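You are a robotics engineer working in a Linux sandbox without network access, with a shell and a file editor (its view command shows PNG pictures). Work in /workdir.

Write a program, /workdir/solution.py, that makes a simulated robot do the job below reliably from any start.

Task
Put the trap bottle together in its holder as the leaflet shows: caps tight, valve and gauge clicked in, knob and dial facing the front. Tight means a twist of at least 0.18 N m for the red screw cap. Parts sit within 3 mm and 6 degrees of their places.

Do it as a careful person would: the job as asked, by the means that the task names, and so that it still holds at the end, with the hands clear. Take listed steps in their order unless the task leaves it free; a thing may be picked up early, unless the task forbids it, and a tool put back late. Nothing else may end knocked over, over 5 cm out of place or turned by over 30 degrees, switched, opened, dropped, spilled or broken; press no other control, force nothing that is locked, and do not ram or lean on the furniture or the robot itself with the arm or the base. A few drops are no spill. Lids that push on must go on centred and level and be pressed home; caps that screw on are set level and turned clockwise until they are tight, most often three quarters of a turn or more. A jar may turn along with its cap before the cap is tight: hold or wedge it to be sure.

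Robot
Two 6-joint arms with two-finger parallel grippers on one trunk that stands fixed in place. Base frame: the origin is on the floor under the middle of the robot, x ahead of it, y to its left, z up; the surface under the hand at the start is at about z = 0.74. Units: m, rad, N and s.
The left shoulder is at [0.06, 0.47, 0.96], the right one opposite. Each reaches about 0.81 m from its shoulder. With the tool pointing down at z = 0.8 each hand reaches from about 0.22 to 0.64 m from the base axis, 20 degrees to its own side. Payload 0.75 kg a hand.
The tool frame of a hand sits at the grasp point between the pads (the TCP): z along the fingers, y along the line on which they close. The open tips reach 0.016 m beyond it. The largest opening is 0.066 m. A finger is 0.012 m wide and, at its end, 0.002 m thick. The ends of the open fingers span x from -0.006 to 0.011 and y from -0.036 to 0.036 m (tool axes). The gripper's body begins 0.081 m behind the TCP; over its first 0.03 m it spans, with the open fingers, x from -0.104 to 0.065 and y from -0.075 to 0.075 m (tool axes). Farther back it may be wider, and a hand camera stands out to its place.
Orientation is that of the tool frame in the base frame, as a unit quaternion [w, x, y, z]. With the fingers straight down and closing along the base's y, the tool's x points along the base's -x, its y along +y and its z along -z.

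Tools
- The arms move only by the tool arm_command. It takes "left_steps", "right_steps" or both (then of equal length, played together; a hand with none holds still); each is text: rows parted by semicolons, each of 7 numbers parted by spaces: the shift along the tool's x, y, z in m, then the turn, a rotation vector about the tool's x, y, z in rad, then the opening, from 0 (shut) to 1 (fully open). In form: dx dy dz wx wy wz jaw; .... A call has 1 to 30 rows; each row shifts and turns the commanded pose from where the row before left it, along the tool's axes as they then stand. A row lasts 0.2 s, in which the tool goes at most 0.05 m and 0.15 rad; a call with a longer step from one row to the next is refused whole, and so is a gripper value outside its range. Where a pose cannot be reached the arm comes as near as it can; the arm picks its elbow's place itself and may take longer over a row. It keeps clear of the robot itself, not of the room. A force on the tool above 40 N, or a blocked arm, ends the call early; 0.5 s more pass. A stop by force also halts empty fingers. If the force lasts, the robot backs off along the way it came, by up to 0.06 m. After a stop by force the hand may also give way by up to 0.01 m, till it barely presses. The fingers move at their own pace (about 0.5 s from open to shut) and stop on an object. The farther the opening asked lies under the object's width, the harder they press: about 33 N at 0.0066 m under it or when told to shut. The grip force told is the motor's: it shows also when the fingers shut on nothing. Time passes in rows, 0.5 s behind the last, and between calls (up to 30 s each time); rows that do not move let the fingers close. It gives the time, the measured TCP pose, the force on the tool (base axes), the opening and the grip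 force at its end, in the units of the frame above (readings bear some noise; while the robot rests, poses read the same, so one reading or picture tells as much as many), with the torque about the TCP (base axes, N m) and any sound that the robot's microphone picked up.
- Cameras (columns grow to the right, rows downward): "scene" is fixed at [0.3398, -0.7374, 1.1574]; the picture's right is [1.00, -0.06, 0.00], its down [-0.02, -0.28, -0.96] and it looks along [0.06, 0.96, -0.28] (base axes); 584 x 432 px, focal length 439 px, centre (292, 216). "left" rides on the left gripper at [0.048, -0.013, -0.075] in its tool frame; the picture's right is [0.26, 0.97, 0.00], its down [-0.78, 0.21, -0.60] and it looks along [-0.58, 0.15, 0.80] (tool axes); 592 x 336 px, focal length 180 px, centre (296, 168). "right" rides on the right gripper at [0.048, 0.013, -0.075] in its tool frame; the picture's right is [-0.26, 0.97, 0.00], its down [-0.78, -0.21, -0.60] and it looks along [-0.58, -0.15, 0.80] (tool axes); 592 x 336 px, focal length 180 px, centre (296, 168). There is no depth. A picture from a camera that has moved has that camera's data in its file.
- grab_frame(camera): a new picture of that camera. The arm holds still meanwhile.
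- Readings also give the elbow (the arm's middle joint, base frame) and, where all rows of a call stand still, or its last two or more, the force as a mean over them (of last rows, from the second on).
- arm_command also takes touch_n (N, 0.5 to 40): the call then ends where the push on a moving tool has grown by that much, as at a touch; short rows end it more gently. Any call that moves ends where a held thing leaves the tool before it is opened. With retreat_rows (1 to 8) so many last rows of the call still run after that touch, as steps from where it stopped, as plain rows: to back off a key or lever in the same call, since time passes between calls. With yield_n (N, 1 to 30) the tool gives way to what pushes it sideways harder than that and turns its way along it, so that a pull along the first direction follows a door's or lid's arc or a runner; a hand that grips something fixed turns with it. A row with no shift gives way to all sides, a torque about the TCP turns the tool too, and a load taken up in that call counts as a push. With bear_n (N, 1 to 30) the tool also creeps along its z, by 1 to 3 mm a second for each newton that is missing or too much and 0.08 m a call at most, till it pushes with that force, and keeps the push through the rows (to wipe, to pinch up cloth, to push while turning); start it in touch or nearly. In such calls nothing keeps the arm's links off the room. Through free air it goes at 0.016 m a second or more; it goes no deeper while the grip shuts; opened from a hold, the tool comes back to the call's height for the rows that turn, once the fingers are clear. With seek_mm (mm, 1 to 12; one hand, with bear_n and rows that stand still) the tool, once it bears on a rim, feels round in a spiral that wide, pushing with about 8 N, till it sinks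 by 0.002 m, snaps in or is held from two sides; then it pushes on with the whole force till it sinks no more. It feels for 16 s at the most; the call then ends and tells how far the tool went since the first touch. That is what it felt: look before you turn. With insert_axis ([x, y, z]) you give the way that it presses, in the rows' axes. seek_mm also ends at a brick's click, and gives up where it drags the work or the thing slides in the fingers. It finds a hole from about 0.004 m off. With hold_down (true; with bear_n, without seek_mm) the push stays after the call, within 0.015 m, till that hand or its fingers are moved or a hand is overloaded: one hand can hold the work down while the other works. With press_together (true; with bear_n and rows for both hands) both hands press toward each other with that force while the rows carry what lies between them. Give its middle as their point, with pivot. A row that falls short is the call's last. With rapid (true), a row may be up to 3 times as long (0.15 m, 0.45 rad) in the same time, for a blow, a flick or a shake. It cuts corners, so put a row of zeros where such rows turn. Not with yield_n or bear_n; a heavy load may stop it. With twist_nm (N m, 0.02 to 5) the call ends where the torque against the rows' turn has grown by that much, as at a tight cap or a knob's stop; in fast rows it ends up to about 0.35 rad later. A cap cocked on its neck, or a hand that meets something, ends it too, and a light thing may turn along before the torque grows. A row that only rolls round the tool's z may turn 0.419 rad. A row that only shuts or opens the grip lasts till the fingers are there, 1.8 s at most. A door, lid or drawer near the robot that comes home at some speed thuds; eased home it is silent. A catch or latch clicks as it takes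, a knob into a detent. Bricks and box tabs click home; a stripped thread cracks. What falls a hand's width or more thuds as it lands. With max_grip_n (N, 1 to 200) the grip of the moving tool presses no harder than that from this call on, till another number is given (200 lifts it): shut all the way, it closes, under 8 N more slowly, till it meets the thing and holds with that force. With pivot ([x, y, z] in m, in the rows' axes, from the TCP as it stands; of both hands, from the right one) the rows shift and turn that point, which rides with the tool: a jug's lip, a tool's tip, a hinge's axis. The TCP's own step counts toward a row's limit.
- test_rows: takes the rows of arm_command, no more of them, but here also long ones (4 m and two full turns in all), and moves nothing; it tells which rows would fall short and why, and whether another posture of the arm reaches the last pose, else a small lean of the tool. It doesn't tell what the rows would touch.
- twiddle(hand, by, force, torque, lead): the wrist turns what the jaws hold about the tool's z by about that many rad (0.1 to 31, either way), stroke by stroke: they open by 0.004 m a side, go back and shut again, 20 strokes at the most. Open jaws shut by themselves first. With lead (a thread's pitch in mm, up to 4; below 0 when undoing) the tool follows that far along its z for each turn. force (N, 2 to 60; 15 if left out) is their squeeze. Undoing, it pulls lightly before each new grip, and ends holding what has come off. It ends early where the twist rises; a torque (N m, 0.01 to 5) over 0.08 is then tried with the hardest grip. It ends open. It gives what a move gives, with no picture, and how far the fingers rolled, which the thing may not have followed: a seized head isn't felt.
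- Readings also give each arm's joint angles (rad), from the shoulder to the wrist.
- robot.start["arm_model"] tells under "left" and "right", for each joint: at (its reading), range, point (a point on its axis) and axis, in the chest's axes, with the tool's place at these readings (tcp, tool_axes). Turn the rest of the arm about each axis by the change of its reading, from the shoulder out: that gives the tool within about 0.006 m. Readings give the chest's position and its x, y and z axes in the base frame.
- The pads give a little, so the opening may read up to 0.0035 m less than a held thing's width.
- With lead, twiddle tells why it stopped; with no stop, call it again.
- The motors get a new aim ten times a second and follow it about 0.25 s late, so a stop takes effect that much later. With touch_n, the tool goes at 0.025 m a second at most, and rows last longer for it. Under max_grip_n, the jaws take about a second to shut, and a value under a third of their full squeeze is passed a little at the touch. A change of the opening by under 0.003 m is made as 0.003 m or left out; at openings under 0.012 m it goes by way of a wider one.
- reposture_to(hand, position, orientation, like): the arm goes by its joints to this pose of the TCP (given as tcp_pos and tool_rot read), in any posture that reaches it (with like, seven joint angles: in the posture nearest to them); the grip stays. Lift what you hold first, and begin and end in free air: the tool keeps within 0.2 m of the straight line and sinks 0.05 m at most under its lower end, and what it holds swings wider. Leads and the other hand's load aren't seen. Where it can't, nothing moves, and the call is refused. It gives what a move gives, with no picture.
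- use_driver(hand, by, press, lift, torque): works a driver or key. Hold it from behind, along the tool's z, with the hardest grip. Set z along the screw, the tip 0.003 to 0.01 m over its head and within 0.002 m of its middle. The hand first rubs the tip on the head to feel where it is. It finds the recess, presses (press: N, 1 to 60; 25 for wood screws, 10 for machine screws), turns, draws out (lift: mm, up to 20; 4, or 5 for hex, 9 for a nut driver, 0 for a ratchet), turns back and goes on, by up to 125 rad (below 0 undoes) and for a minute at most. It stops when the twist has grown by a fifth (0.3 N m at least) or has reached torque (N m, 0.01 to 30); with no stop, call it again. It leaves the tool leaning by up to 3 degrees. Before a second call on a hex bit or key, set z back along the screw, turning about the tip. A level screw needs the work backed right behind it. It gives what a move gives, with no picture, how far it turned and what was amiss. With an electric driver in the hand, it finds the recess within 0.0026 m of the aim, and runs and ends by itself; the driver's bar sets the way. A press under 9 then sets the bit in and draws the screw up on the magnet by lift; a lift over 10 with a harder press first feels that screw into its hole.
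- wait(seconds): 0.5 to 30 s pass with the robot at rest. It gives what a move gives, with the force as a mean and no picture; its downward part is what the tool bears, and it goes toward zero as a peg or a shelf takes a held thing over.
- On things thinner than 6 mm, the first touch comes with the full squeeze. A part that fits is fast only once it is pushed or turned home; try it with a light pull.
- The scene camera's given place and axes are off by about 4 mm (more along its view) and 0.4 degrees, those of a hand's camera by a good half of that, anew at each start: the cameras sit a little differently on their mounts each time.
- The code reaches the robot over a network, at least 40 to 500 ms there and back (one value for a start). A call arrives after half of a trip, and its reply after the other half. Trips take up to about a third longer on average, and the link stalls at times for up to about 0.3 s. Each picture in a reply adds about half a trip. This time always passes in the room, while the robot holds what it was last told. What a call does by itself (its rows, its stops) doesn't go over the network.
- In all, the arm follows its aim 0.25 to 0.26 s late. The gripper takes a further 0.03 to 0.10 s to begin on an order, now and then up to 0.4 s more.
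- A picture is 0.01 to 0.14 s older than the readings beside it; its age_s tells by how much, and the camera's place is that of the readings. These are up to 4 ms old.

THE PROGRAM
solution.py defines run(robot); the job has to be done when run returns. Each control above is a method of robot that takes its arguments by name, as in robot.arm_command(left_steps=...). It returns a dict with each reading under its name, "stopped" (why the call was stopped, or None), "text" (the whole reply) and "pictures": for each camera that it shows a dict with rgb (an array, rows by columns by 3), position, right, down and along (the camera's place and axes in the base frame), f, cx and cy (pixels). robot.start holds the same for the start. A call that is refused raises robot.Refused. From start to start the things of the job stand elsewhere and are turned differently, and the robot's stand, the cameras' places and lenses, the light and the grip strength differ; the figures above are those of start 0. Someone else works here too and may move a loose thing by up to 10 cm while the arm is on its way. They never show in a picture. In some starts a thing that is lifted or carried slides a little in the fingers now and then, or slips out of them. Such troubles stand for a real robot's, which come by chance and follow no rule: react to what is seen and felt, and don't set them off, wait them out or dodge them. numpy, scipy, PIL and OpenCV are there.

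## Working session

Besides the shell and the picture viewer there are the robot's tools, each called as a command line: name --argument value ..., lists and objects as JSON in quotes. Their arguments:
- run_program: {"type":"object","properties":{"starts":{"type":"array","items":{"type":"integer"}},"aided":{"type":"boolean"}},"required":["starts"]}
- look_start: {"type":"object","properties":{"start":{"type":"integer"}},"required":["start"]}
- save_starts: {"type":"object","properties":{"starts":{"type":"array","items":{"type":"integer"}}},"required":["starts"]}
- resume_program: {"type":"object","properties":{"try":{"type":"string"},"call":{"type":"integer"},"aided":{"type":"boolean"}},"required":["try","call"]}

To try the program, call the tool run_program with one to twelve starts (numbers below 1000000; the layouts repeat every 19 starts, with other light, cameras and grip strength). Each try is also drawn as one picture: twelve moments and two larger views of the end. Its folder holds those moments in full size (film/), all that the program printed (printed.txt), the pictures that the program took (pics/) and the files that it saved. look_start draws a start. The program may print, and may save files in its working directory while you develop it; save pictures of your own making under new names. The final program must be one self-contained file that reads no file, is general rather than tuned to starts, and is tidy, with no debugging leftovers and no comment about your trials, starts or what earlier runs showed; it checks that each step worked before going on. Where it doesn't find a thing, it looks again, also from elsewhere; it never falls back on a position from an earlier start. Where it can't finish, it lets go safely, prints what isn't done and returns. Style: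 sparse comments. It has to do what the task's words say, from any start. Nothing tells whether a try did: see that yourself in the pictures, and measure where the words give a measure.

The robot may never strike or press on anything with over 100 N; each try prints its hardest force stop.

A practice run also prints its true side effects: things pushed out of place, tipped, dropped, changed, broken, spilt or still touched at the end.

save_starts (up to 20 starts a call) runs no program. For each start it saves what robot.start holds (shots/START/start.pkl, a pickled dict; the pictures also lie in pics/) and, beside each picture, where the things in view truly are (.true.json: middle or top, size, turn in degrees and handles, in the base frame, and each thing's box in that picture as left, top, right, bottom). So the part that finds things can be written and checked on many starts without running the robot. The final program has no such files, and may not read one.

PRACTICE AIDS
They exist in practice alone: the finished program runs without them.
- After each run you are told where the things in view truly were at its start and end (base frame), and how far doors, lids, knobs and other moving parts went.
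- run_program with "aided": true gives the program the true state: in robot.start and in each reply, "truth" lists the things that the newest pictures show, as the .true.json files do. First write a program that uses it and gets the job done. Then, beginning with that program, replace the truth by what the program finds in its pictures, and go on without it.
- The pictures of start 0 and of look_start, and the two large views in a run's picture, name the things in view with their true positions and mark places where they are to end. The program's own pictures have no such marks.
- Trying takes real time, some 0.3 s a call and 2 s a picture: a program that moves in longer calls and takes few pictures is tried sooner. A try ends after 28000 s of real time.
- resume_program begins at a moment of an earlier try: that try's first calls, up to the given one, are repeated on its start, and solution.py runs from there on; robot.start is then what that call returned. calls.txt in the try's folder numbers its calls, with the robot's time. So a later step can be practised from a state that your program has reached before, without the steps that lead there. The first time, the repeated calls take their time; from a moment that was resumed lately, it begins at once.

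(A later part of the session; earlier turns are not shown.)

View /workdir/v/a.png

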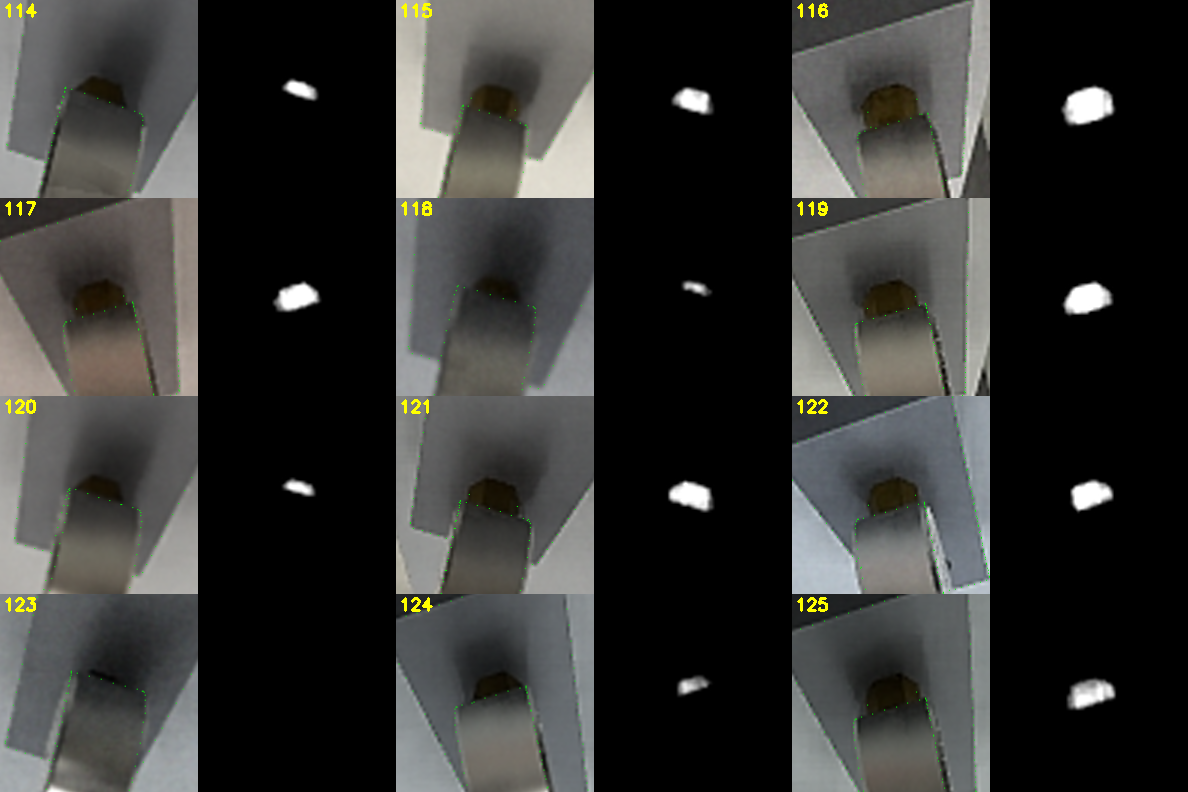

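```bash
cd /workdir; wc -l src/*; cat src/a_kin.py src/b_arm.py
```

```text
  118 src/a_kin.py
  159 src/b_arm.py
  229 src/c_shapes.py
  348 src/d_sight.py
  204 src/e_plan.py
  669 src/f_job.py
 1727 total
"""Assembles the trap bottle: bottle into holder, tubes, caps, vent valve, gauge."""
import collections
import contextlib
import functools
import itertools

import cv2
import numpy as np
from scipy.linalg import block_diag
from scipy.spatial import ConvexHull
from scipy.spatial.transform import Rotation

PI = np.pi
TABLE = 0.74
UP = np.array([0.0, 0.0, 1.0])
SIDE = {"left": -1.0, "right": 1.0}
inv, norm, rad = np.linalg.inv, np.linalg.norm, np.radians


class Failed(Exception):
    """A step did not work."""


# ---------------------------------------------------------------- poses

def turn(axis, angle):
    angle = np.asarray(angle, float)
    i, j = (axis + 1) % 3, (axis + 2) % 3
    M = np.zeros(angle.shape + (4, 4))
    M[..., 3, 3] = M[..., axis, axis] = 1
    M[..., i, i] = M[..., j, j] = np.cos(angle)
    M[..., j, i] = np.sin(angle)
    M[..., i, j] = -np.sin(angle)
    return M


def shift(x=0.0, y=0.0, z=0.0):
    x, y, z = np.broadcast_arrays(x, y, z)
    M = np.tile(np.eye(4), x.shape + (1, 1))
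    M[..., 0, 3], M[..., 1, 3], M[..., 2, 3] = x, y, z
    return M


def twist(v):
    M = shift(*v[:3])
    M[:3, :3] = Rotation.from_rotvec(v[3:]).as_matrix()
    return M


def untwist(M):
    return np.r_[M[:3, 3], Rotation.from_matrix(M[:3, :3]).as_rotvec()]


def apply(M, points):
    return points @ M[:3, :3].T + M[:3, 3]


def standing(x, y, yaw=0.0, z=TABLE):
    return shift(x, y, z) @ turn(2, yaw)


def raised(M, height):
    return shift(z=height) @ M


def yaw_of(M):
    return np.arctan2(M[1, 0] - M[0, 1], M[0, 0] + M[1, 1])


def lean_of(M):
    return np.arccos(np.clip(M[2, 2], -1, 1))


def hand_pose(point, heading, lean, roll=0.0):
    """Fingers at a point, leaning from straight down toward a heading; roll 0 has the camera behind."""
    return shift(*point) @ turn(2, heading) @ turn(1, PI - np.asarray(lean)) @ turn(2, roll)


# ---------------------------------------------------------------- arm geometry

UPPER, ELBOW_OFFSET, FORE, WRIST = 0.3, 0.05955, 0.3, 0.2
Q_LOW = np.array([-2.9, -1.7, 0.2, -2.9, 0.3, -2.92])
Q_HIGH = np.array([2.9, 1.15, 3.0, 2.9, 2.1, 2.92])


def links(q):
    """Joint frames from the shoulder out, then the tool."""
    a = turn(2, q[..., 0])
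    b = a @ turn(1, q[..., 1])
    c = b @ shift(ELBOW_OFFSET, 0, UPPER) @ turn(1, q[..., 2])
    d = c @ shift(z=FORE) @ turn(2, q[..., 3])
    e = d @ turn(1, q[..., 4])
    return a, b, c, d, e, e @ turn(2, q[..., 5]) @ shift(z=WRIST)


def forward(q):
    return links(q)[5]


def jacobian(q):
    frames = links(q)
    axes = np.array([F[:3, k] for F, k in zip(frames, (2, 1, 1, 2, 1, 2))])
    arms = frames[5][:3, 3] - np.array([F[:3, 3] for F in frames])
    return np.vstack([np.cross(axes, arms).T, axes.T])


def inverse(M):
    """Joint angles for tool poses in the shoulder's frame, and the reach left over."""
    w = M[..., :3, 3] - WRIST * M[..., :3, 2]
    r, d = np.hypot(w[..., 0], w[..., 1]), norm(w, axis=-1)
    a, skew = np.hypot(UPPER, ELBOW_OFFSET), np.arctan2(ELBOW_OFFSET, UPPER)
    bend = np.arccos(np.clip((d * d - a * a - FORE ** 2) / (2 * a * FORE), -1, 1))
    q0 = np.arctan2(w[..., 1], w[..., 0])
    q1 = np.arctan2(r, w[..., 2]) - np.arctan2(FORE * np.sin(bend), a + FORE * np.cos(bend)) - skew
    W = turn(1, -q1 - bend - skew) @ turn(2, -q0) @ M
    q = [q0, q1, bend + skew, np.arctan2(W[..., 1, 2], W[..., 0, 2]),
         np.arccos(np.clip(W[..., 2, 2], -1, 1)), np.arctan2(W[..., 2, 1], -W[..., 2, 0])]
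    return np.stack(q, -1), a + FORE - d


# ---------------------------------------------------------------- arm control

OPENING = 0.066
PLAY = np.array([4.0, 14.5, 9.5, 3.5, 3.5, 4.5]) * 1e-3
STIFFNESS = np.array([75.0, 260.0, 230.0, 64.0, 100.0, 22.0])
SAG = np.array([0.0, -24.0, -8.0, 0.0, -3.0, 0.0]) * 1e-3
# Uncertainty of an arm's mounting, its joint zeros and its camera's mounting.
ARM_SIGMA = np.r_[[0.004] * 3, 0.005, 0.005, 1e-4, [0.008] * 3, 0.03, 0.05, 0.05, [0.002] * 3, [0.004] * 3]


def quaternion_pose(position, wxyz):
    M = shift(*position)
    M[:3, :3] = Rotation.from_quat(np.roll(wxyz, -1)).as_matrix()
    return M


def camera_pose(picture):
    u, _, v = np.linalg.svd(np.stack([picture[k] for k in ("right", "down", "along")], 1))
    M = shift(*picture["position"])
    M[:3, :3] = u @ v
    return M


class Arm:
    """Moves the true fingertips: joint readings are corrected by the calibration, aims by friction and sag."""

    def __init__(self, robot, hand):
        self.robot, self.hand = robot, hand
        model = robot.start["arm_model"][hand]
        self.shoulder = shift(model["point"][1][0], model["point"][1][1], round(robot.start["chest position"][2], 2))
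        tool = shift(*np.add(model["tcp"], robot.start["chest position"]))
        tool[:3, :3] = Rotation.from_matrix(np.transpose(model["tool_axes"])).as_matrix()
        self.mount = inv(tool) @ camera_pose(robot.start["pictures"][hand])
        self.errors = np.zeros(18)
        self.read(robot.start)
        self.jaw = OPENING
        self.sag = SAG.copy()
        self.aim = self.q + SAG

    def read(self, reply):
        h, s = self.hand, SIDE[self.hand]
        q = np.array(reply[h + "_joint angles"])[[0, 1, 3, 4, 5, 6]] * [s, 1, 1, s, 1, s]
        seen = inv(self.shoulder) @ quaternion_pose(reply[h + "_tcp_pos"], reply[h + "_tool_rot"])
        now = forward(q)
        miss = np.r_[seen[:3, 3] - now[:3, 3], untwist(seen @ inv(now))[3:]]
        weight = np.array([6.0, 6.0, 6.0, 1.0, 1.0, 1.0])
        J = jacobian(q) * weight[:, None]
        self.q = q + np.linalg.solve(J.T @ J + np.eye(6), J.T @ (miss * weight))
        self.gap = reply[h + "_finger_gap"]
        self.force = np.array(reply.get(h + "_mean force", reply[h + "_contact_force"]))
        self.torque = np.array(reply[h + "_ft_torque"])
        self.reply = reply

    def tool_at(self, q, errors=None):
        e = self.errors if errors is None else errors
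        return self.shoulder @ twist(e[:6]) @ forward(q + e[6:12])

    def eye(self, errors=None):
        """The camera in the tool's frame."""
        return twist((self.errors if errors is None else errors)[12:]) @ self.mount

    @property
    def pose(self):
        return self.tool_at(self.q)

    def solve(self, poses):
        q, reach = inverse(inv(self.shoulder @ twist(self.errors[:6])) @ poses)
        return q - self.errors[6:12], reach

    def margin(self, poses):
        """Positive where poses are within reach and joint limits; 1 where they are comfortable."""
        q, reach = self.solve(poses)
        limits = np.minimum(q - Q_LOW, Q_HIGH - q).min(-1)
        return np.minimum(np.minimum((reach - 0.012) / 0.025, limits / 0.25), 1)

    def send(self, aims, **options):
        jaw = " %.4f" % (self.jaw / OPENING)
        chain = [self.aim]
        for aim in aims:
            v = untwist(inv(forward(chain[-1])) @ forward(aim))
            chain += list(np.linspace(chain[-1], aim, int(max(norm(v[:3]) / 0.045, norm(v[3:]) / 0.135)) + 2)[1:])
        for k in range(0, len(chain) - 1, 30):
            poses = forward(np.array(chain[k:k + 31]))
            rows = ";".join(" ".join("%.6f" % v for v in untwist(M)) + jaw for M in inv(poses[:-1]) @ poses[1:])
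            try:
                self.read(self.robot.arm_command(**{self.hand + "_steps": rows}, **options))
            except self.robot.Refused as refusal:
                raise Failed("a move of the %s arm was refused: %s" % (self.hand, refusal))
            self.aim = self.q + self.sag if self.reply["stopped"] else chain[k:k + 31][-1]
            if self.reply["stopped"]:
                if "twist_nm" in options:
                    break
                raise Failed("the %s arm was stopped: %s" % (self.hand, self.reply["stopped"]))
        return self.reply["stopped"]

    def track(self, path, speed=0.12, free=True, **options):
        """Follows a path of joint angles; returns why it was stopped, if it was."""
        path = np.vstack([self.q, path])
        poses = forward(path)
        steps = np.array([untwist(M) for M in inv(poses[:-1]) @ poses[1:]])
        cost = np.max([norm(steps[:, :3], axis=1) / (0.2 * speed), norm(steps[:, 3:], axis=1) / min(0.125, speed),
                       np.abs(np.diff(path, axis=0)).max(1) / 0.2], 0)
        clock = np.r_[0, np.cumsum(cost + 1e-6)]
        ticks = np.linspace(0, clock[-1], int(np.ceil(clock[-1])) + 1)
        q = np.stack([np.interp(ticks, clock, joint) for joint in path.T], 1)
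        way = np.sign(np.diff(q, axis=0)) * (np.ptp(path, axis=0) > 0.0007)
        aims = q[1:] + self.sag + PLAY * way
        if np.abs(aims[0] - self.aim).max() > 0.02 and clock[-1] > 1:
            aims = np.vstack([q[0] + self.sag + PLAY * way[0], aims])
        if self.send(aims, **options):
            return self.reply["stopped"]
        if free:
            lag = self.aim - self.q
            moved = np.abs(q[-1] - q[max(-3, -len(q))]) > 0.003
            self.sag += 0.5 * moved * (lag - PLAY * way[-1] - self.sag)
            self.sag = np.clip(self.sag, lag - 1.2 * PLAY, lag + 1.2 * PLAY)
        return None

    def follow(self, poses, speed=0.12, free=True, **options):
        q, reach = self.solve(np.asarray(poses))
        if reach.min() < 0.002 or np.abs(np.diff(np.vstack([self.q, q]), axis=0)).max() > 1.0:
            raise Failed("the %s arm cannot follow its path" % self.hand)
        return self.track(q, speed, free, **options)

    def line(self, goal, speed=0.1, free=True, **options):
        start = self.pose
        v = untwist(inv(start) @ goal)
        n = int(norm(v[:3]) / 0.005 + norm(v[3:]) / 0.1) + 1
        return self.follow([start @ twist(v * k / n) for k in range(1, n + 1)], speed, free, **options)

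    def settle(self, goal, tolerance=0.0008, point=None, slack_z=2.0, tries=8):
        """Nudges the arm till a point that rides with the tool is in place; returns how far off it is left."""
        point = np.zeros(3) if point is None else point
        for k in range(tries + 1):
            now = self.pose
            miss = (apply(goal, point) - apply(now, point)) / [1, 1, slack_z]
            off = max(norm(miss), 0.06 * norm(untwist(inv(now) @ goal)[3:]))
            if off < tolerance or k == tries:
                return off
            self.follow([goal])

    def press(self, goal, force, point, rows=3):
        """Holds the line of a goal pose while a point that rides with the tool pushes straight down."""
        q = self.solve(raised(goal, (apply(self.pose, point) - apply(goal, point))[2]))[0]
        J = jacobian(q)
        way = np.linalg.lstsq(J, -np.r_[UP, 0, 0, 0], rcond=None)[0]
        load = J.T @ np.r_[-UP, np.cross(goal[:3, :3] @ point, -UP)] * force
        aim = q + self.sag + PLAY * np.clip(way, -1, 1) * np.clip(force / 4, -1, 1) + load / STIFFNESS
        return self.send(np.linspace(self.aim, aim, rows + 1)[1:])

    def grip(self, opening, **options):
        self.jaw = float(np.clip(opening, 0, OPENING))
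        self.send(self.aim[None], **options)

    def bear(self, weight, point):
        """Makes up for the sag under a weight at a point in the room."""
        self.sag = self.sag + jacobian(self.q).T @ np.r_[UP, np.cross(point - self.pose[:3, 3], UP)] * weight / STIFFNESS
```

```bash
cd /workdir; cat src/c_shapes.py src/d_sight.py
```

```text
# ---------------------------------------------------------------- shapes

SAME = np.eye(4)
FORWARD = turn(1, PI / 2)
SKIN = 0.0003


def strokes(ends, spacing=0.003):
    """Points along straight edges, and the stretch of edge that each stands for."""
    points, steps = [], []
    for a, b in np.asarray(ends, float):
        n = int(np.clip(norm(b - a) / spacing, 2, 24))
        points.append(a + (b - a) * ((np.arange(n) + 0.5) / n)[:, None])
        steps.append(np.tile((b - a) / n, (n, 1)))
    return np.vstack(points), np.vstack(steps)


def circle(r, z, spacing=0.003):
    n = int(np.clip(2 * PI * r / spacing, 16, 90))
    a = (np.arange(n) + 0.5) * 2 * PI / n
    x, y = r * np.cos(a), r * np.sin(a)
    return np.stack([x, y, 0 * a + z], 1), np.stack([-y, x, 0 * a], 1) * 2 * PI / n


class Round:
    """A cylinder along its frame's z. Edges: t(op), b(ottom), s(ides), h(ole at the top), f(oot of the hole)."""

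    def __init__(self, r, z0, z1, shows="tbs", hole=0.0, at=SAME, colour=None):
        self.r, self.z0, self.z1, self.shows, self.hole, self.at, self.colour = r, z0, z1, shows, hole, at, colour
        self.back = inv(at)
        rims = {"t": (r, z1), "b": (r, z0), "h": (hole, z1), "f": (hole, z0)}
        self.rims = [circle(*rims[k]) for k in shows if k in rims]
        spacing = max(0.006, r / 5)
        rings = [circle(r, z, spacing)[0] for z in np.linspace(z0, z1, min(int((z1 - z0) / spacing) + 3, 14))]
        rings += [circle((r + hole) / 2, z, spacing)[0] for z in (z0, z1)]
        self.skin = apply(at, np.vstack(rings))

    def edges(self, eye):
        found = list(self.rims)
        e = apply(self.back, eye)
        if "s" in self.shows and np.hypot(*e[:2]) > 1.05 * self.r:
            a = np.arctan2(e[1], e[0]) + np.arccos(self.r / np.hypot(*e[:2])) * np.array([-1, 1])
            found.append(strokes([[(x, y, self.z0), (x, y, self.z1)]
                                  for x, y in zip(self.r * np.cos(a), self.r * np.sin(a))]))
        return [(apply(self.at, p), s @ self.at[:3, :3].T) for p, s in found]

    def hides(self, points, eye):
        p = apply(self.back, points)
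        d = apply(self.back, eye) - p + 1e-9
        ends = (np.array([[self.z0 + SKIN], [self.z1 - SKIN]]) - p[:, 2]) / d[:, 2]
        lo, hi = np.maximum(ends.min(0), 0), np.minimum(ends.max(0), 1)
        a, b, c = (d[:, :2] ** 2).sum(1), (p[:, :2] * d[:, :2]).sum(1), (p[:, :2] ** 2).sum(1)

        def within(r):
            half = np.sqrt(np.maximum(b * b - a * (c - r * r), 0))
            return np.maximum(np.minimum(hi, (half - b) / a) - np.maximum(lo, (-half - b) / a), 0)

        return within(self.r - SKIN) - (within(self.hole + SKIN) if self.hole else 0) > 1e-4

    def distance(self, points):
        p = apply(self.back, points)
        r = np.hypot(p[..., 0], p[..., 1])
        side = np.maximum(r - self.r, self.hole - r) if self.hole else r - self.r
        end = np.maximum(p[..., 2] - self.z1, self.z0 - p[..., 2])
        return np.where(np.minimum(side, end) > 0, np.hypot(side, end), np.maximum(side, end))


class Notched(Round):
    """A ring with a slot at its front and a bevel inside its top."""

    def __init__(self, r, height, hole, half, colour):
        super().__init__(r, 0, height, "tbs", hole, colour=colour)
        self.half = half
        self.rims = [(p[~self.in_slot(p)], s[~self.in_slot(p)]) for p, s in self.rims + [circle(hole, height - 0.0026)]]
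        inner, outer = np.sqrt(hole ** 2 - half ** 2), np.sqrt(r ** 2 - half ** 2)
        for y in (-half, half):
            corners = [(inner, y, FLOOR), (inner, y, height - 0.002), (outer, y, height), (outer, y, FLOOR)]
            self.rims.append(strokes(list(zip(corners, corners[1:])), 0.002))
        self.skin = self.skin[~self.in_slot(self.skin)]

    def in_slot(self, p):
        return (p[:, 0] > 0) & (np.abs(p[:, 1]) < self.half) & (p[:, 2] > FLOOR)


class Block:
    """The hull of rectangles (z, x0, x1, y0, y1) stacked along z."""

    def __init__(self, *sections, colour=None):
        self.colour = colour
        rings = np.array([[(x0, y0, z), (x1, y0, z), (x1, y1, z), (x0, y1, z)] for z, x0, x1, y0, y1 in sections])
        self.planes = np.unique(ConvexHull(rings.reshape(-1, 3)).equations.round(6), axis=0)
        ends = [(ring[k - 1], ring[k]) for ring in rings for k in range(4)]
        ends += [(a[k], b[k]) for a, b in zip(rings, rings[1:]) for k in range(4)]
        self.lines = strokes(ends)
        self.skin = np.vstack([strokes(ends, 0.008)[0], rings.reshape(-1, 3)])

    def edges(self, eye):
        return [self.lines]

    def hides(self, points, eye):
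        p = points @ self.planes[:, :3].T + self.planes[:, 3] + SKIN
        e = self.planes[:, :3] @ eye + self.planes[:, 3] + SKIN
        t = p / (p - e + 1e-12)
        return np.where(p > 0, np.where(e > 0, 2, t), 0).max(1) < np.where((p <= 0) & (e > 0), t, 1).min(1)

    def distance(self, points):
        return (points @ self.planes[:, :3].T + self.planes[:, 3]).max(-1)


class Dome(Block):
    """Milky glass turned from a profile of (radius, height); only its outline shows."""

    def __init__(self, *profile):
        self.colour = "glass"
        a = np.arange(96) * 2 * PI / 96
        self.rings = np.array([np.stack([r * np.cos(a), r * np.sin(a), 0 * a + z], 1) for r, z in profile])
        self.planes = np.unique(ConvexHull(self.rings[:, ::4].reshape(-1, 3)).equations.round(6), axis=0)
        self.skin = np.vstack([*self.rings[:, ::3], *np.linspace(self.rings[1, ::3], self.rings[2, ::3], 6)[1:-1]])

    def edges(self, eye):
        points = self.rings.reshape(-1, 3)
        rays = (points - eye) @ np.linalg.svd((points.mean(0) - eye)[None])[2].T
        loop = points[cv2.convexHull((rays[:, 1:] / rays[:, :1]).astype(np.float32), returnPoints=False).ravel()]
        loop = np.vstack([loop, loop[0]])
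        way = np.r_[0, np.cumsum(norm(np.diff(loop, axis=0), axis=1))]
        loop = np.stack([np.interp(np.linspace(0, way[-1], 130), way, c) for c in loop.T], 1)
        return [((loop[1:] + loop[:-1]) / 2, np.diff(loop, axis=0))]


def box(x0, x1, y0, y1, z0, z1, colour=None):
    return Block((z0, x0, x1, y0, y1), (z1, x0, x1, y0, y1), colour=colour)


class Body:
    """Shapes that move as one."""

    def __init__(self, *shapes):
        self.shapes = shapes
        self.skin = np.vstack([s.skin for s in shapes])
        self.middle = (self.skin.min(0) + self.skin.max(0)) / 2
        self.radius = norm(self.skin - self.middle, axis=1).max()

    def edges(self, eye):
        found = [(p, s, np.full(len(p), shape.colour == "glass")) for shape in self.shapes for p, s in shape.edges(eye)]
        return [np.concatenate(column) for column in zip(*found)]

    def hides(self, points, eye):
        d = points - eye
        t = np.clip(d @ (self.middle - eye) / (d * d).sum(1), 0, 1)
        hidden = norm(eye + d * t[:, None] - self.middle, axis=1) < self.radius
        if hidden.any():
            hidden[hidden] = np.any([s.hides(points[hidden], eye) for s in self.shapes], 0)
        return hidden

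    def distance(self, points):
        return np.min([s.distance(points) for s in self.shapes], 0)

    def resting(self, turned, middle=None):
        """Its pose on level ground when turned in some way, with a point of it over the origin."""
        x, y, _ = apply(turned, self.middle if middle is None else np.array(middle))
        return shift(-x, -y, -apply(turned, self.skin)[:, 2].min()) @ turned


# ---------------------------------------------------------------- the parts; x is each one's front

NECK_Y, NECK_TOP, MIDDLE_TOP, FLOOR = 0.0375, 0.140, 0.116, 0.006
VALVE_TOP, STAND_TOP, BLOCK_TOP = 0.050, 0.132, 0.026

HOLDER = Body(Notched(0.0648, 0.035, 0.0578, 0.012, "blue"), Round(0.0578, 0, FLOOR, "t", colour="blue"),
              *[box(-0.0124, 0.0124, y - 0.011, y + 0.011, 0, 0.002, "blue") for y in (-0.0749, 0.0749)],
              *[Round(0.0045, 0.002, 0.0045, "t", at=shift(y=y)) for y in (-0.0755, 0.0755)])
BOTTLE = Body(Dome((0.0545, 0), (0.0557, 0.002), (0.0557, 0.068), (0.0547, 0.0755), (0.0516, 0.0825),
                   (0.0467, 0.0885), (0.0404, 0.0931), (0.0329, 0.096), (0.025, 0.097)),
              Round(0.0135, 0.098, MIDDLE_TOP, "ts", colour="glass"),
              *[Round(0.012, 0.092, NECK_TOP, "ts", at=shift(y=y), colour="glass") for y in (-NECK_Y, NECK_Y)],
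              Round(0.0114, 0.069, 0.083, at=shift(z=0.019) @ FORWARD, colour="black"))
STAND = Body(box(-0.0348, 0.0348, -0.055, 0.055, 0, 0.0066), box(-0.0178, 0.0178, -0.0548, 0.0548, 0.1222, STAND_TOP - 0.0003),
             *[Round(0.0038, 0.0066, 0.122, "s", at=shift(y=y)) for y in (-0.048, 0.048)])
BLOCK = Body(box(-0.025, 0.025, -0.065, 0.065, 0, BLOCK_TOP))
CAP = Body(Round(0.0167, 0.0006, 0.0188, "tbsf", 0.0135, colour="red"), Round(0.014, 0.0165, 0.0188, "h", 0.0067, colour="red"))
VALVE = Body(Round(0.0118, 0, VALVE_TOP, "tbsh", 0.0047, colour="black"), Round(0.009, -0.017, 0, "bs", colour="white"),
             Round(0.0088, 0.0178, 0.028, at=shift(z=0.0114) @ FORWARD, colour="yellow"))
GAUGE = Body(Round(0.0239, -0.0104, 0.0102, at=shift(z=0.033) @ FORWARD), Round(0.0077, 0, 0.009, "s", colour="yellow"),
             Round(0.0039, -0.011, 0, "bs", colour="yellow"))
DIAL = circle(0.013, 0.0102)[0][:, ::-1] + 0.033 * UP


def tube(length, colour):
    return Body(Round(0.0115, 0, 0.002, "t", colour=colour), Round(0.0057, 0.002, 0.037, "s", colour=colour),
                Round(0.005, 0.037, 0.040, "th", 0.003, colour=colour), Round(0.007, -0.005, 0, "s", colour=colour),
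                Round(0.0039, -length, -0.008, "bs", colour=colour))


LONG_TUBE, SHORT_TUBE = tube(0.118, "white"), tube(0.032, "blue")


@functools.lru_cache(None)
def hand_body(hand, gap_mm, fingers_only=False):
    g, y = gap_mm / 2000, 0.013 * SIDE[hand]
    fingers = [Block(*[(z, x0, x1, s * g, s * (g + thick)) for z, x0, x1, thick in
                       ((0.016, -0.006, 0.007, 0.002), (-0.05, -0.03, 0.03, 0.027), (-0.078, -0.023, 0.023, 0.031))])
               for s in (-1, 1)]
    if fingers_only:
        return Body(*fingers)
    return Body(*fingers, box(-0.025, 0.025, -0.075, 0.075, -0.104, -0.077),
                box(0.02, 0.066, y - 0.012, y + 0.012, -0.1, -0.076), box(-0.125, -0.038, -0.025, 0.025, -0.14, -0.098),
                box(-0.038, 0.02, -0.028, 0.028, -0.14, -0.104), Round(0.037, -0.25, -0.14))


class Thing:
    """A body that stands by itself, sits in another thing or is held by an arm."""

    doubt, lost, store = 1.0, False, None

    def __init__(self, name, body, looks=None, parent=None, local=None):
        self.name, self.body, self.looks, self.parent, self.local = name, body, looks, parent, local

    @property
    def pose(self):
        return self.local if self.parent is None else self.parent.pose @ self.local

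    def lineage(self):
        return [self] + (self.parent.lineage() if isinstance(self.parent, Thing) else [self.parent])

    def attach(self, parent):
        self.local = self.pose if parent is None else inv(parent.pose) @ self.pose
        self.parent = parent


# ---------------------------------------------------------------- pictures

BLUR, GAMMA, FAINT = 0.6, 1.8, 0.04
VIEW_SIGMA = np.array([0.0004] * 3 + [0.002] * 3)


def sample(image, pixels):
    flat = np.clip(pixels - 0.5, -100, 2000).astype(np.float32).reshape(-1, 2)
    rows = np.resize(flat, (len(flat) // 1000 + 1, 1000, 2))
    values = cv2.remap(image, rows, None, cv2.INTER_LINEAR).reshape((-1,) + image.shape[2:])
    return values[:len(flat)].reshape(pixels.shape[:-1] + image.shape[2:])


def grid(span, step):
    ticks = np.arange(-int(span / step), int(span / step) + 1) * step
    return np.stack(np.meshgrid(ticks, ticks), -1).reshape(-1, 2)


def ramp(x, low, high):
    return np.clip((x - low) / (high - low), 0, 1)


def grain_of(image):
    """The direction of edges, by doubled angles, nearly regardless of their contrast."""
    dy, dx = np.gradient(image, axis=(0, 1))
    grain = np.stack([(dx * dx - dy * dy).sum(2), 2 * (dx * dy).sum(2)], -1)
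    power = norm(grain, axis=2)
    return grain / (0.5 * power + 0.5 * cv2.dilate(power, np.ones((3, 3))) + FAINT ** 2)[..., None]


def in_sight(points, eye, bodies):
    seen = np.ones(len(points), bool)
    for body, M in bodies:
        if seen.any():
            seen[seen] = ~body.hides(apply(inv(M), points[seen]), apply(inv(M), eye))
    return seen


class View:
    """A hand camera's picture and where the hands were."""

    def __init__(self, arm, picture, arms):
        self.arm, self.f, self.centre = arm, picture["f"], np.array([picture["cx"], picture["cy"]])
        arm.q = inverse(inv(arm.shoulder) @ camera_pose(picture) @ inv(arm.mount))[0]
        self.hands = {a: (a.q, a.gap) for a in arms}
        self.slip = SAME
        self.update()
        rgb = picture["rgb"].astype(np.float32)
        grey = rgb[(rgb.min(2) > 70) & (rgb.max(2) < 235) & (np.ptp(rgb, axis=2) < 0.3 * rgb.max(2))]
        rgb /= np.median(grey, 0) if len(grey) > 500 else 150
        self.light = cv2.GaussianBlur(rgb ** GAMMA, (0, 0), BLUR)
        rgb = cv2.GaussianBlur(rgb, (0, 0), BLUR)
        self.size = np.array(rgb.shape[1::-1])
        self.image = np.log(rgb + 0.25).astype(np.float32)
        self.grain = grain_of(self.image)
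        r, g, b = np.moveaxis(np.log(rgb + 0.08), 2, 0)
        self.masks = {"blue": ramp(b - np.maximum(r, g), 0.12, 0.3),
                      "red": ramp(r - g, 0.25, 0.5) * ramp(b - g, -0.3, -0.15),
                      "yellow": ramp(g - b, 0.3, 0.6) * ramp(g - r, -0.5, -0.35) * ramp(r - g, -0.1, 0.0),
                      "black": ramp(rgb.max(2), 0.62, 0.42), "white": ramp(rgb.min(2), 0.5, 0.9),
                      "bright": ramp(rgb.min(2), 1.05, 1.25)}
        self.masks = {k: m.astype(np.float32) for k, m in self.masks.items()}

    def mounted(self, errors=None):
        return self.arm.tool_at(self.hands[self.arm][0], errors) @ self.arm.eye(errors)

    def update(self):
        self.camera = self.mounted() @ self.slip
        self.eye = self.camera[:3, 3]

    def pose(self, thing):
        """Where a thing was when the picture was taken."""
        if thing.parent is None:
            return thing.local
        if isinstance(thing.parent, Thing):
            return self.pose(thing.parent) @ thing.local
        return thing.parent.tool_at(self.hands[thing.parent][0]) @ thing.local

    def project(self, points):
        p = (points - self.eye) @ self.camera[:3, :3]
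        return p[..., :2] / np.maximum(p[..., 2:], 1e-3) * self.f + self.centre

    def shows(self, points, things=()):
        pixels = self.project(points)
        seen = ((pixels > 3) & (pixels < self.size - 3)).all(1)
        hands = [(hand_body(a.hand, round(gap * 1000) + 1, a is self.arm), a.tool_at(q)) for a, (q, gap) in self.hands.items()]
        seen[seen] = in_sight(points[seen], self.eye, hands + [(t.body, self.pose(t)) for t in things])
        return seen

    def outline(self, thing, things):
        """A thing's visible edges: points, their pixels, normals and lengths in the picture, and which are glass."""
        M = self.pose(thing)
        points, steps, glass = thing.body.edges(apply(inv(M), self.eye))
        points, steps = apply(M, points), steps @ M[:3, :3].T
        seen = self.shows(points, things)
        points, pixels = points[seen], self.project(points[seen])
        along = (self.project(points + 0.01 * steps[seen]) - pixels) * 100
        length = norm(along, axis=1) + 1e-9
        return points, pixels, along[:, ::-1] * [-1, 1] / length[:, None], np.minimum(length, 4), glass[seen]

    def edge_near(self, pixels, normals, reach):
        """Offset and contrast of the best edge within reach of each pixel, along its normal."""
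        s = np.arange(-np.ceil(2 * reach) - 2, np.ceil(2 * reach) + 3) / 2
        profile = sample(self.light, pixels[:, None] + normals[:, None] * s[:, None])
        profile /= 2.1 * profile.mean((1, 2), keepdims=True) + 0.15
        g, s = norm(profile[:, 2:] - profile[:, :-2], axis=-1), s[2:-2]
        peaks = np.minimum(g[:, 1:-1], 0.3) * ((g[:, 1:-1] >= g[:, 2:]) & (g[:, 1:-1] > g[:, :-2]))
        i, k = np.arange(len(g)), (np.sqrt(peaks) * np.exp(-(s / reach) ** 2)).argmax(1)
        a, b, c = g[i, k], g[i, k + 1], g[i, k + 2]
        return s[k] + np.clip(0.25 * (a - c) / np.minimum(a - 2 * b + c, -1e-6), -0.25, 0.25), peaks[i, k]

    def support(self, pixels, normals, length):
        """How much of the edges' length runs along the picture's grain, for one or many placings."""
        x, y = normals.T
        grain = sample(self.grain, pixels)
        return grain[..., 0] @ (length * (x * x - y * y)) + grain[..., 1] @ (length * 2 * x * y)

    def match(self, thing, things, reach):
        """Finds a thing's edges: its glass and the rest each as a whole within reach, then edge by edge."""
        points, pixels, normals, length, glass = self.outline(thing, things)
        moves, move = grid(reach, 0.7), np.zeros_like(pixels)
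        for kind in (glass, ~glass):
            move[kind] = moves[(self.support(pixels[kind] + moves[:, None], normals[kind], length[kind])
                                * (1 - 0.2 * (moves ** 2).sum(1) / (reach + 0.1) ** 2)).argmax()]
        offset, contrast = self.edge_near(pixels + move, normals, 1.5 + 0.15 * reach)
        offset += (normals * move).sum(1)
        weight = length * np.where(glass, 0.5 * ramp(contrast, 0.02, 0.07), ramp(contrast, 0.03, 0.15))
        return points, normals, offset, weight


# ---------------------------------------------------------------- fitting

def adjoint(M):
    A = np.kron(np.eye(2), M[:3, :3])
    A[:3, 3:] = np.cross(M[:3, 3], M[:3, :3].T).T
    return A


def flat(position, angle):
    """Freedom to slide and turn on a level surface."""
    return np.array([position, position, 1e-5, 1e-5, 1e-5, angle])


def axes_of(thing):
    """A thing's freedom is given in its parent's axes, and about the TCP if it is held."""
    return adjoint(thing.local) if isinstance(thing.parent, Arm) else np.kron(np.eye(2), thing.local[:3, :3])


def fit(views, things, loose, reaches, calibrate=(), match=View.match, others=None):
    """Moves the loose things, and the errors of the arms to calibrate, till the models lie on the pictures' edges."""
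    sigmas = {**loose, **{a: ARM_SIGMA for a in calibrate}, **{v: VIEW_SIGMA for v in views}}
    ends = np.cumsum([len(s) for s in sigmas.values()])
    slots = {key: slice(end - len(s), end) for (key, s), end in zip(sigmas.items(), ends)}
    scales = [(axes_of(key) if key in loose else np.eye(len(s))) / s[:, None] for key, s in sigmas.items()]
    prior = block_diag(*[S.T @ S for S in scales])
    first = {t: t.local for t in loose}
    for reach in reaches:
        blocks = []
        for view in views:
            base = np.zeros((6, len(prior)))
            base[:, slots[view]] = -adjoint(view.camera)
            if view.arm in calibrate:
                back = inv(view.mounted())
                base[:, slots[view.arm]] = -1e6 * np.transpose(
                    [untwist(view.mounted(view.arm.errors + d) @ back) for d in np.eye(18) * 1e-6])
            for thing in things:
                points, normals, offset, weight = match(view, thing, others or things, reach)
                if weight.sum() > 1:
                    B = base.copy()
                    for t in set(thing.lineage()) & set(loose):
                        B[:, slots[t]] = adjoint(view.pose(t))
                    p = (points - view.eye) @ view.camera[:3, :3]
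                    g = np.c_[normals, -(normals * p[:, :2]).sum(1) / p[:, 2]] * view.f / p[:, 2:] @ view.camera[:3, :3].T
                    blocks.append((np.c_[g, np.cross(points, g)], B, offset, weight))
        now = np.concatenate([untwist(inv(first[t]) @ t.local) for t in loose] + [a.errors for a in calibrate]
                             + [untwist(v.slip) for v in views])
        step = np.zeros(len(prior))
        noise = 0.5 + 0.1 * reach
        for scale in np.geomspace(2 * reach + 1, noise, 7):
            H, pull = prior, -prior @ now
            for G, B, offset, weight in blocks:
                w = weight / (1 + ((G @ (B @ step) - offset) / scale) ** 2) ** 2 / (2 * noise) ** 2
                H, pull = H + B.T @ (G.T * w @ G) @ B, pull + B.T @ (G.T @ (w * offset))
            step = np.linalg.solve(H, pull)
        for t in loose:
            t.local = t.local @ twist(step[slots[t]])
        for arm in calibrate:
            arm.errors = arm.errors + step[slots[arm]]
        for view in views:
            view.slip = view.slip @ twist(step[slots[view]])
            view.update()
    spread = np.sqrt(np.diag(inv(H)))
    return {key: spread[slot] for key, slot in slots.items()}


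def agreement(views, thing, things):
    """The share of a thing's visible edges that the pictures bear out, and their length in pixels."""
    good = total = 1e-9
    for view in views:
        points, pixels, normals, length, glass = view.outline(thing, things)
        good += view.support(pixels, normals, length)
        total += length.sum()
    return good / total, total


def votes(views, colour, points, things=()):
    """The share of the views that show a colour at each point."""
    hits, counts = np.zeros(len(points)), np.full(len(points), 0.7)
    for view in views:
        seen = view.shows(points, things)
        hits[seen] += sample(view.masks[colour], view.project(points[seen]))
        counts += seen
    return hits / counts


def peaks(views, colour, height, size, count, things=()):
    """The likeliest places on the bench for a coloured patch of some size."""
    step = max(size / 5, 0.003)
    x, y = np.meshgrid(np.arange(0.22, 0.72, step), np.arange(-0.42, 0.56, step))
    points = np.stack([x.ravel(), y.ravel(), np.full(x.size, TABLE + height)], 1)
    share = cv2.GaussianBlur(votes(views, colour, points, things).reshape(x.shape), (0, 0), 0.4 * size / step).ravel()
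    found = []
    while len(found) < count and share.max() > 0.1:
        found.append(points[share.argmax()])
        share[norm(points - found[-1], axis=1) < max(1.6 * size, 0.025)] = 0
    return found


def match_blue(view, thing, things, reach):
    """Where a blue thing lies in a picture as a whole, even if that is far from where it is expected."""
    points = apply(thing.pose, thing.body.skin[::4])
    pixels, shifts = view.project(points), grid(reach, reach / 20)
    share = sample(view.masks["blue"], pixels + shifts[:, None]).mean(1) * np.exp(-(shifts ** 2).sum(1) / (3 * reach) ** 2)
    best = shifts[share > share.max() - 0.01].mean(0)
    weight = 5 * ramp(share.max(), 0.4, 0.8) * ramp(view.shows(points).mean(), 0.6, 0.95)
    return np.tile(points.mean(0), (2, 1)), np.eye(2), best, np.full(2, weight)


CELL = 0.002
BENCH_X, BENCH_Y = np.meshgrid(np.arange(0.19, 0.76, CELL), np.arange(-0.46, 0.62, CELL))


def plan(views, height, colour):
    """The pictures' grain and one of their colours laid on a level plane; what is at that height adds up."""
    points = np.stack([BENCH_X, BENCH_Y, 0 * BENCH_X + TABLE + height], -1)
    total, count = 0, 1.5
    for view in views:
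        coarse = points[::4, ::4]
        seen = view.shows(coarse.reshape(-1, 3)) & (norm(coarse - view.eye, axis=2) < 0.5).ravel()
        seen = cv2.resize(cv2.erode(seen.reshape(coarse.shape[:2]).astype(np.float32), None), points.shape[1::-1])[..., None]
        pixels = view.project(points)
        tint = sample(view.masks[colour], pixels) if colour in view.masks else np.ones(BENCH_X.shape)
        total, count = total + seen * np.dstack([grain_of(sample(view.image, pixels)), tint]), count + seen
    return cv2.GaussianBlur(total / count, (0, 0), 0.7)


def places(views, family, rest, heights, yaws):
    """The likeliest places and yaws on the bench for a thing, with what sits in it, that rests in a given way."""
    edges = []
    for thing in family:
        M = rest @ inv(family[0].pose) @ thing.pose
        for side in (-1, 1):
            points, steps, _ = thing.body.edges(apply(inv(M), np.array([0.001, 0.001, side])))
            edges.append(np.c_[apply(M, points), steps @ M[:3, :3].T])
    edges = np.vstack(edges)
    layers = [(plan(views, h, family[0].body.shapes[0].colour), edges[np.abs(edges[:, 2] - h) < 0.0035]) for h in heights]
    scores = np.zeros((len(yaws),) + BENCH_X.shape)
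    for score, yaw in zip(scores, yaws):
        for grain, layer in layers:
            points, steps = apply(turn(2, yaw), layer[:, :3]), apply(turn(2, yaw), layer[:, 3:])
            length, angle = norm(steps[:, :2], axis=1), 2 * np.arctan2(steps[:, 1], steps[:, 0])
            cells = np.round(points[:, :2] / CELL).astype(int)
            half = np.abs(cells).max()
            for k, part in enumerate((np.cos(angle), np.sin(angle))):
                kernel = np.zeros((2 * half + 1, 2 * half + 1), np.float32)
                np.add.at(kernel, (cells[:, 1] + half, cells[:, 0] + half), -part * length / length.sum())
                score += cv2.filter2D(grain[..., k], -1, kernel, borderType=cv2.BORDER_CONSTANT)
    best = scores.max(0) * ramp(cv2.GaussianBlur(layers[0][0][..., 2], (0, 0), 3), 0, 0.3)
    while best.max() > 0.05:
        at = np.unravel_index(best.argmax(), best.shape)
        yield standing(BENCH_X[at], BENCH_Y[at], yaws[scores[:, at[0], at[1]].argmax()])
        best[np.hypot(BENCH_X - BENCH_X[at], BENCH_Y - BENCH_Y[at]) < 0.02] = 0


def colour_share(views, family, things):
    """How much of the coloured surface that should show has its colour."""
    good, total = 1.0, 2.0
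    for view, thing in itertools.product(views, family):
        for shape in thing.body.shapes:
            if shape.colour in view.masks:
                points = apply(view.pose(thing), 0.8 * shape.skin + 0.2 * shape.skin.mean(0))
                points = points[view.shows(apply(view.pose(thing), shape.skin), things)]
                good, total = good + sample(view.masks[shape.colour], view.project(points)).sum(), total + len(points)
    return good / total


def likeness(views, family, things):
    shares, lengths = np.transpose([agreement(views, t, things) for t in family])
    return shares @ lengths / (lengths.sum() + 15) * (0.4 + 0.6 * colour_share(views, family, things))


def best_views(views, thing, count):
    points = apply(thing.pose, thing.body.skin[::7])
    return sorted(views, key=lambda v: -v.shows(points).mean() ** 2 / norm(v.eye - points.mean(0)))[:count]


def rate(views, thing, candidates):
    """How well each of many local poses, not far from a thing's present one, lies on the pictures' grain."""
    good, total = 0, 30
    for view in views:
        M = view.pose(thing)
        eye = apply(inv(M), view.eye)
        points, steps, _ = thing.body.edges(eye)
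        keep = np.flatnonzero(~thing.body.hides(points, eye))
        keep = keep[::len(keep) // 300 + 1]
        poses = M @ inv(thing.local) @ candidates
        a, b = [view.project(p @ poses[:, :3, :3].transpose(0, 2, 1) + poses[:, None, :3, 3])
                for p in (points[keep], points[keep] + 0.1 * steps[keep])]
        x, y = np.moveaxis(10 * (b - a), -1, 0)
        length = np.hypot(x, y) + 1e-9
        weight = np.minimum(length, 4) * ((a > 0) & (a < view.size)).all(-1)
        grain = sample(cv2.GaussianBlur(view.grain, (0, 0), 1.2), a)
        good += (weight * (grain[..., 0] * (y * y - x * x) - grain[..., 1] * 2 * x * y) / length ** 2).sum(1)
        total += weight.sum(1)
    return good / total


def hunt(views, thing, things, candidates, freedom, count=10):
    """Keeps a thing's pose unless one of many candidates fits the pictures clearly better; returns its likeness."""
    scores = rate(views, thing, candidates)
    marks = candidates[:, :3] @ np.c_[thing.body.middle + 0.7 * thing.body.radius * np.eye(3), np.ones(3)].T
    starts, found = [thing.local], []
    for _ in range(count):
        starts.append(candidates[scores.argmax()])
        scores[norm(marks - marks[scores.argmax()], axis=1).max(1) < 0.004] = -1
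    for thing.local in starts:
        for reaches in ([4, 2], [2, 0])[:1 + bool(found)]:
            fit(views, [thing], {thing: freedom}, reaches, others=things)
        found.append((likeness(views, [thing], things), thing.local))
    score, best = max(found, key=lambda f: f[0])
    if score < 1.15 * found[0][0] + 0.03:
        score, best = found[0][0], starts[0]
    else:  # dev
        note("hunt", thing.name, [round(float(f[0]), 2) for f in found], untwist(inv(starts[0]) @ best) * 1e3)
    thing.local = best
    return score
```

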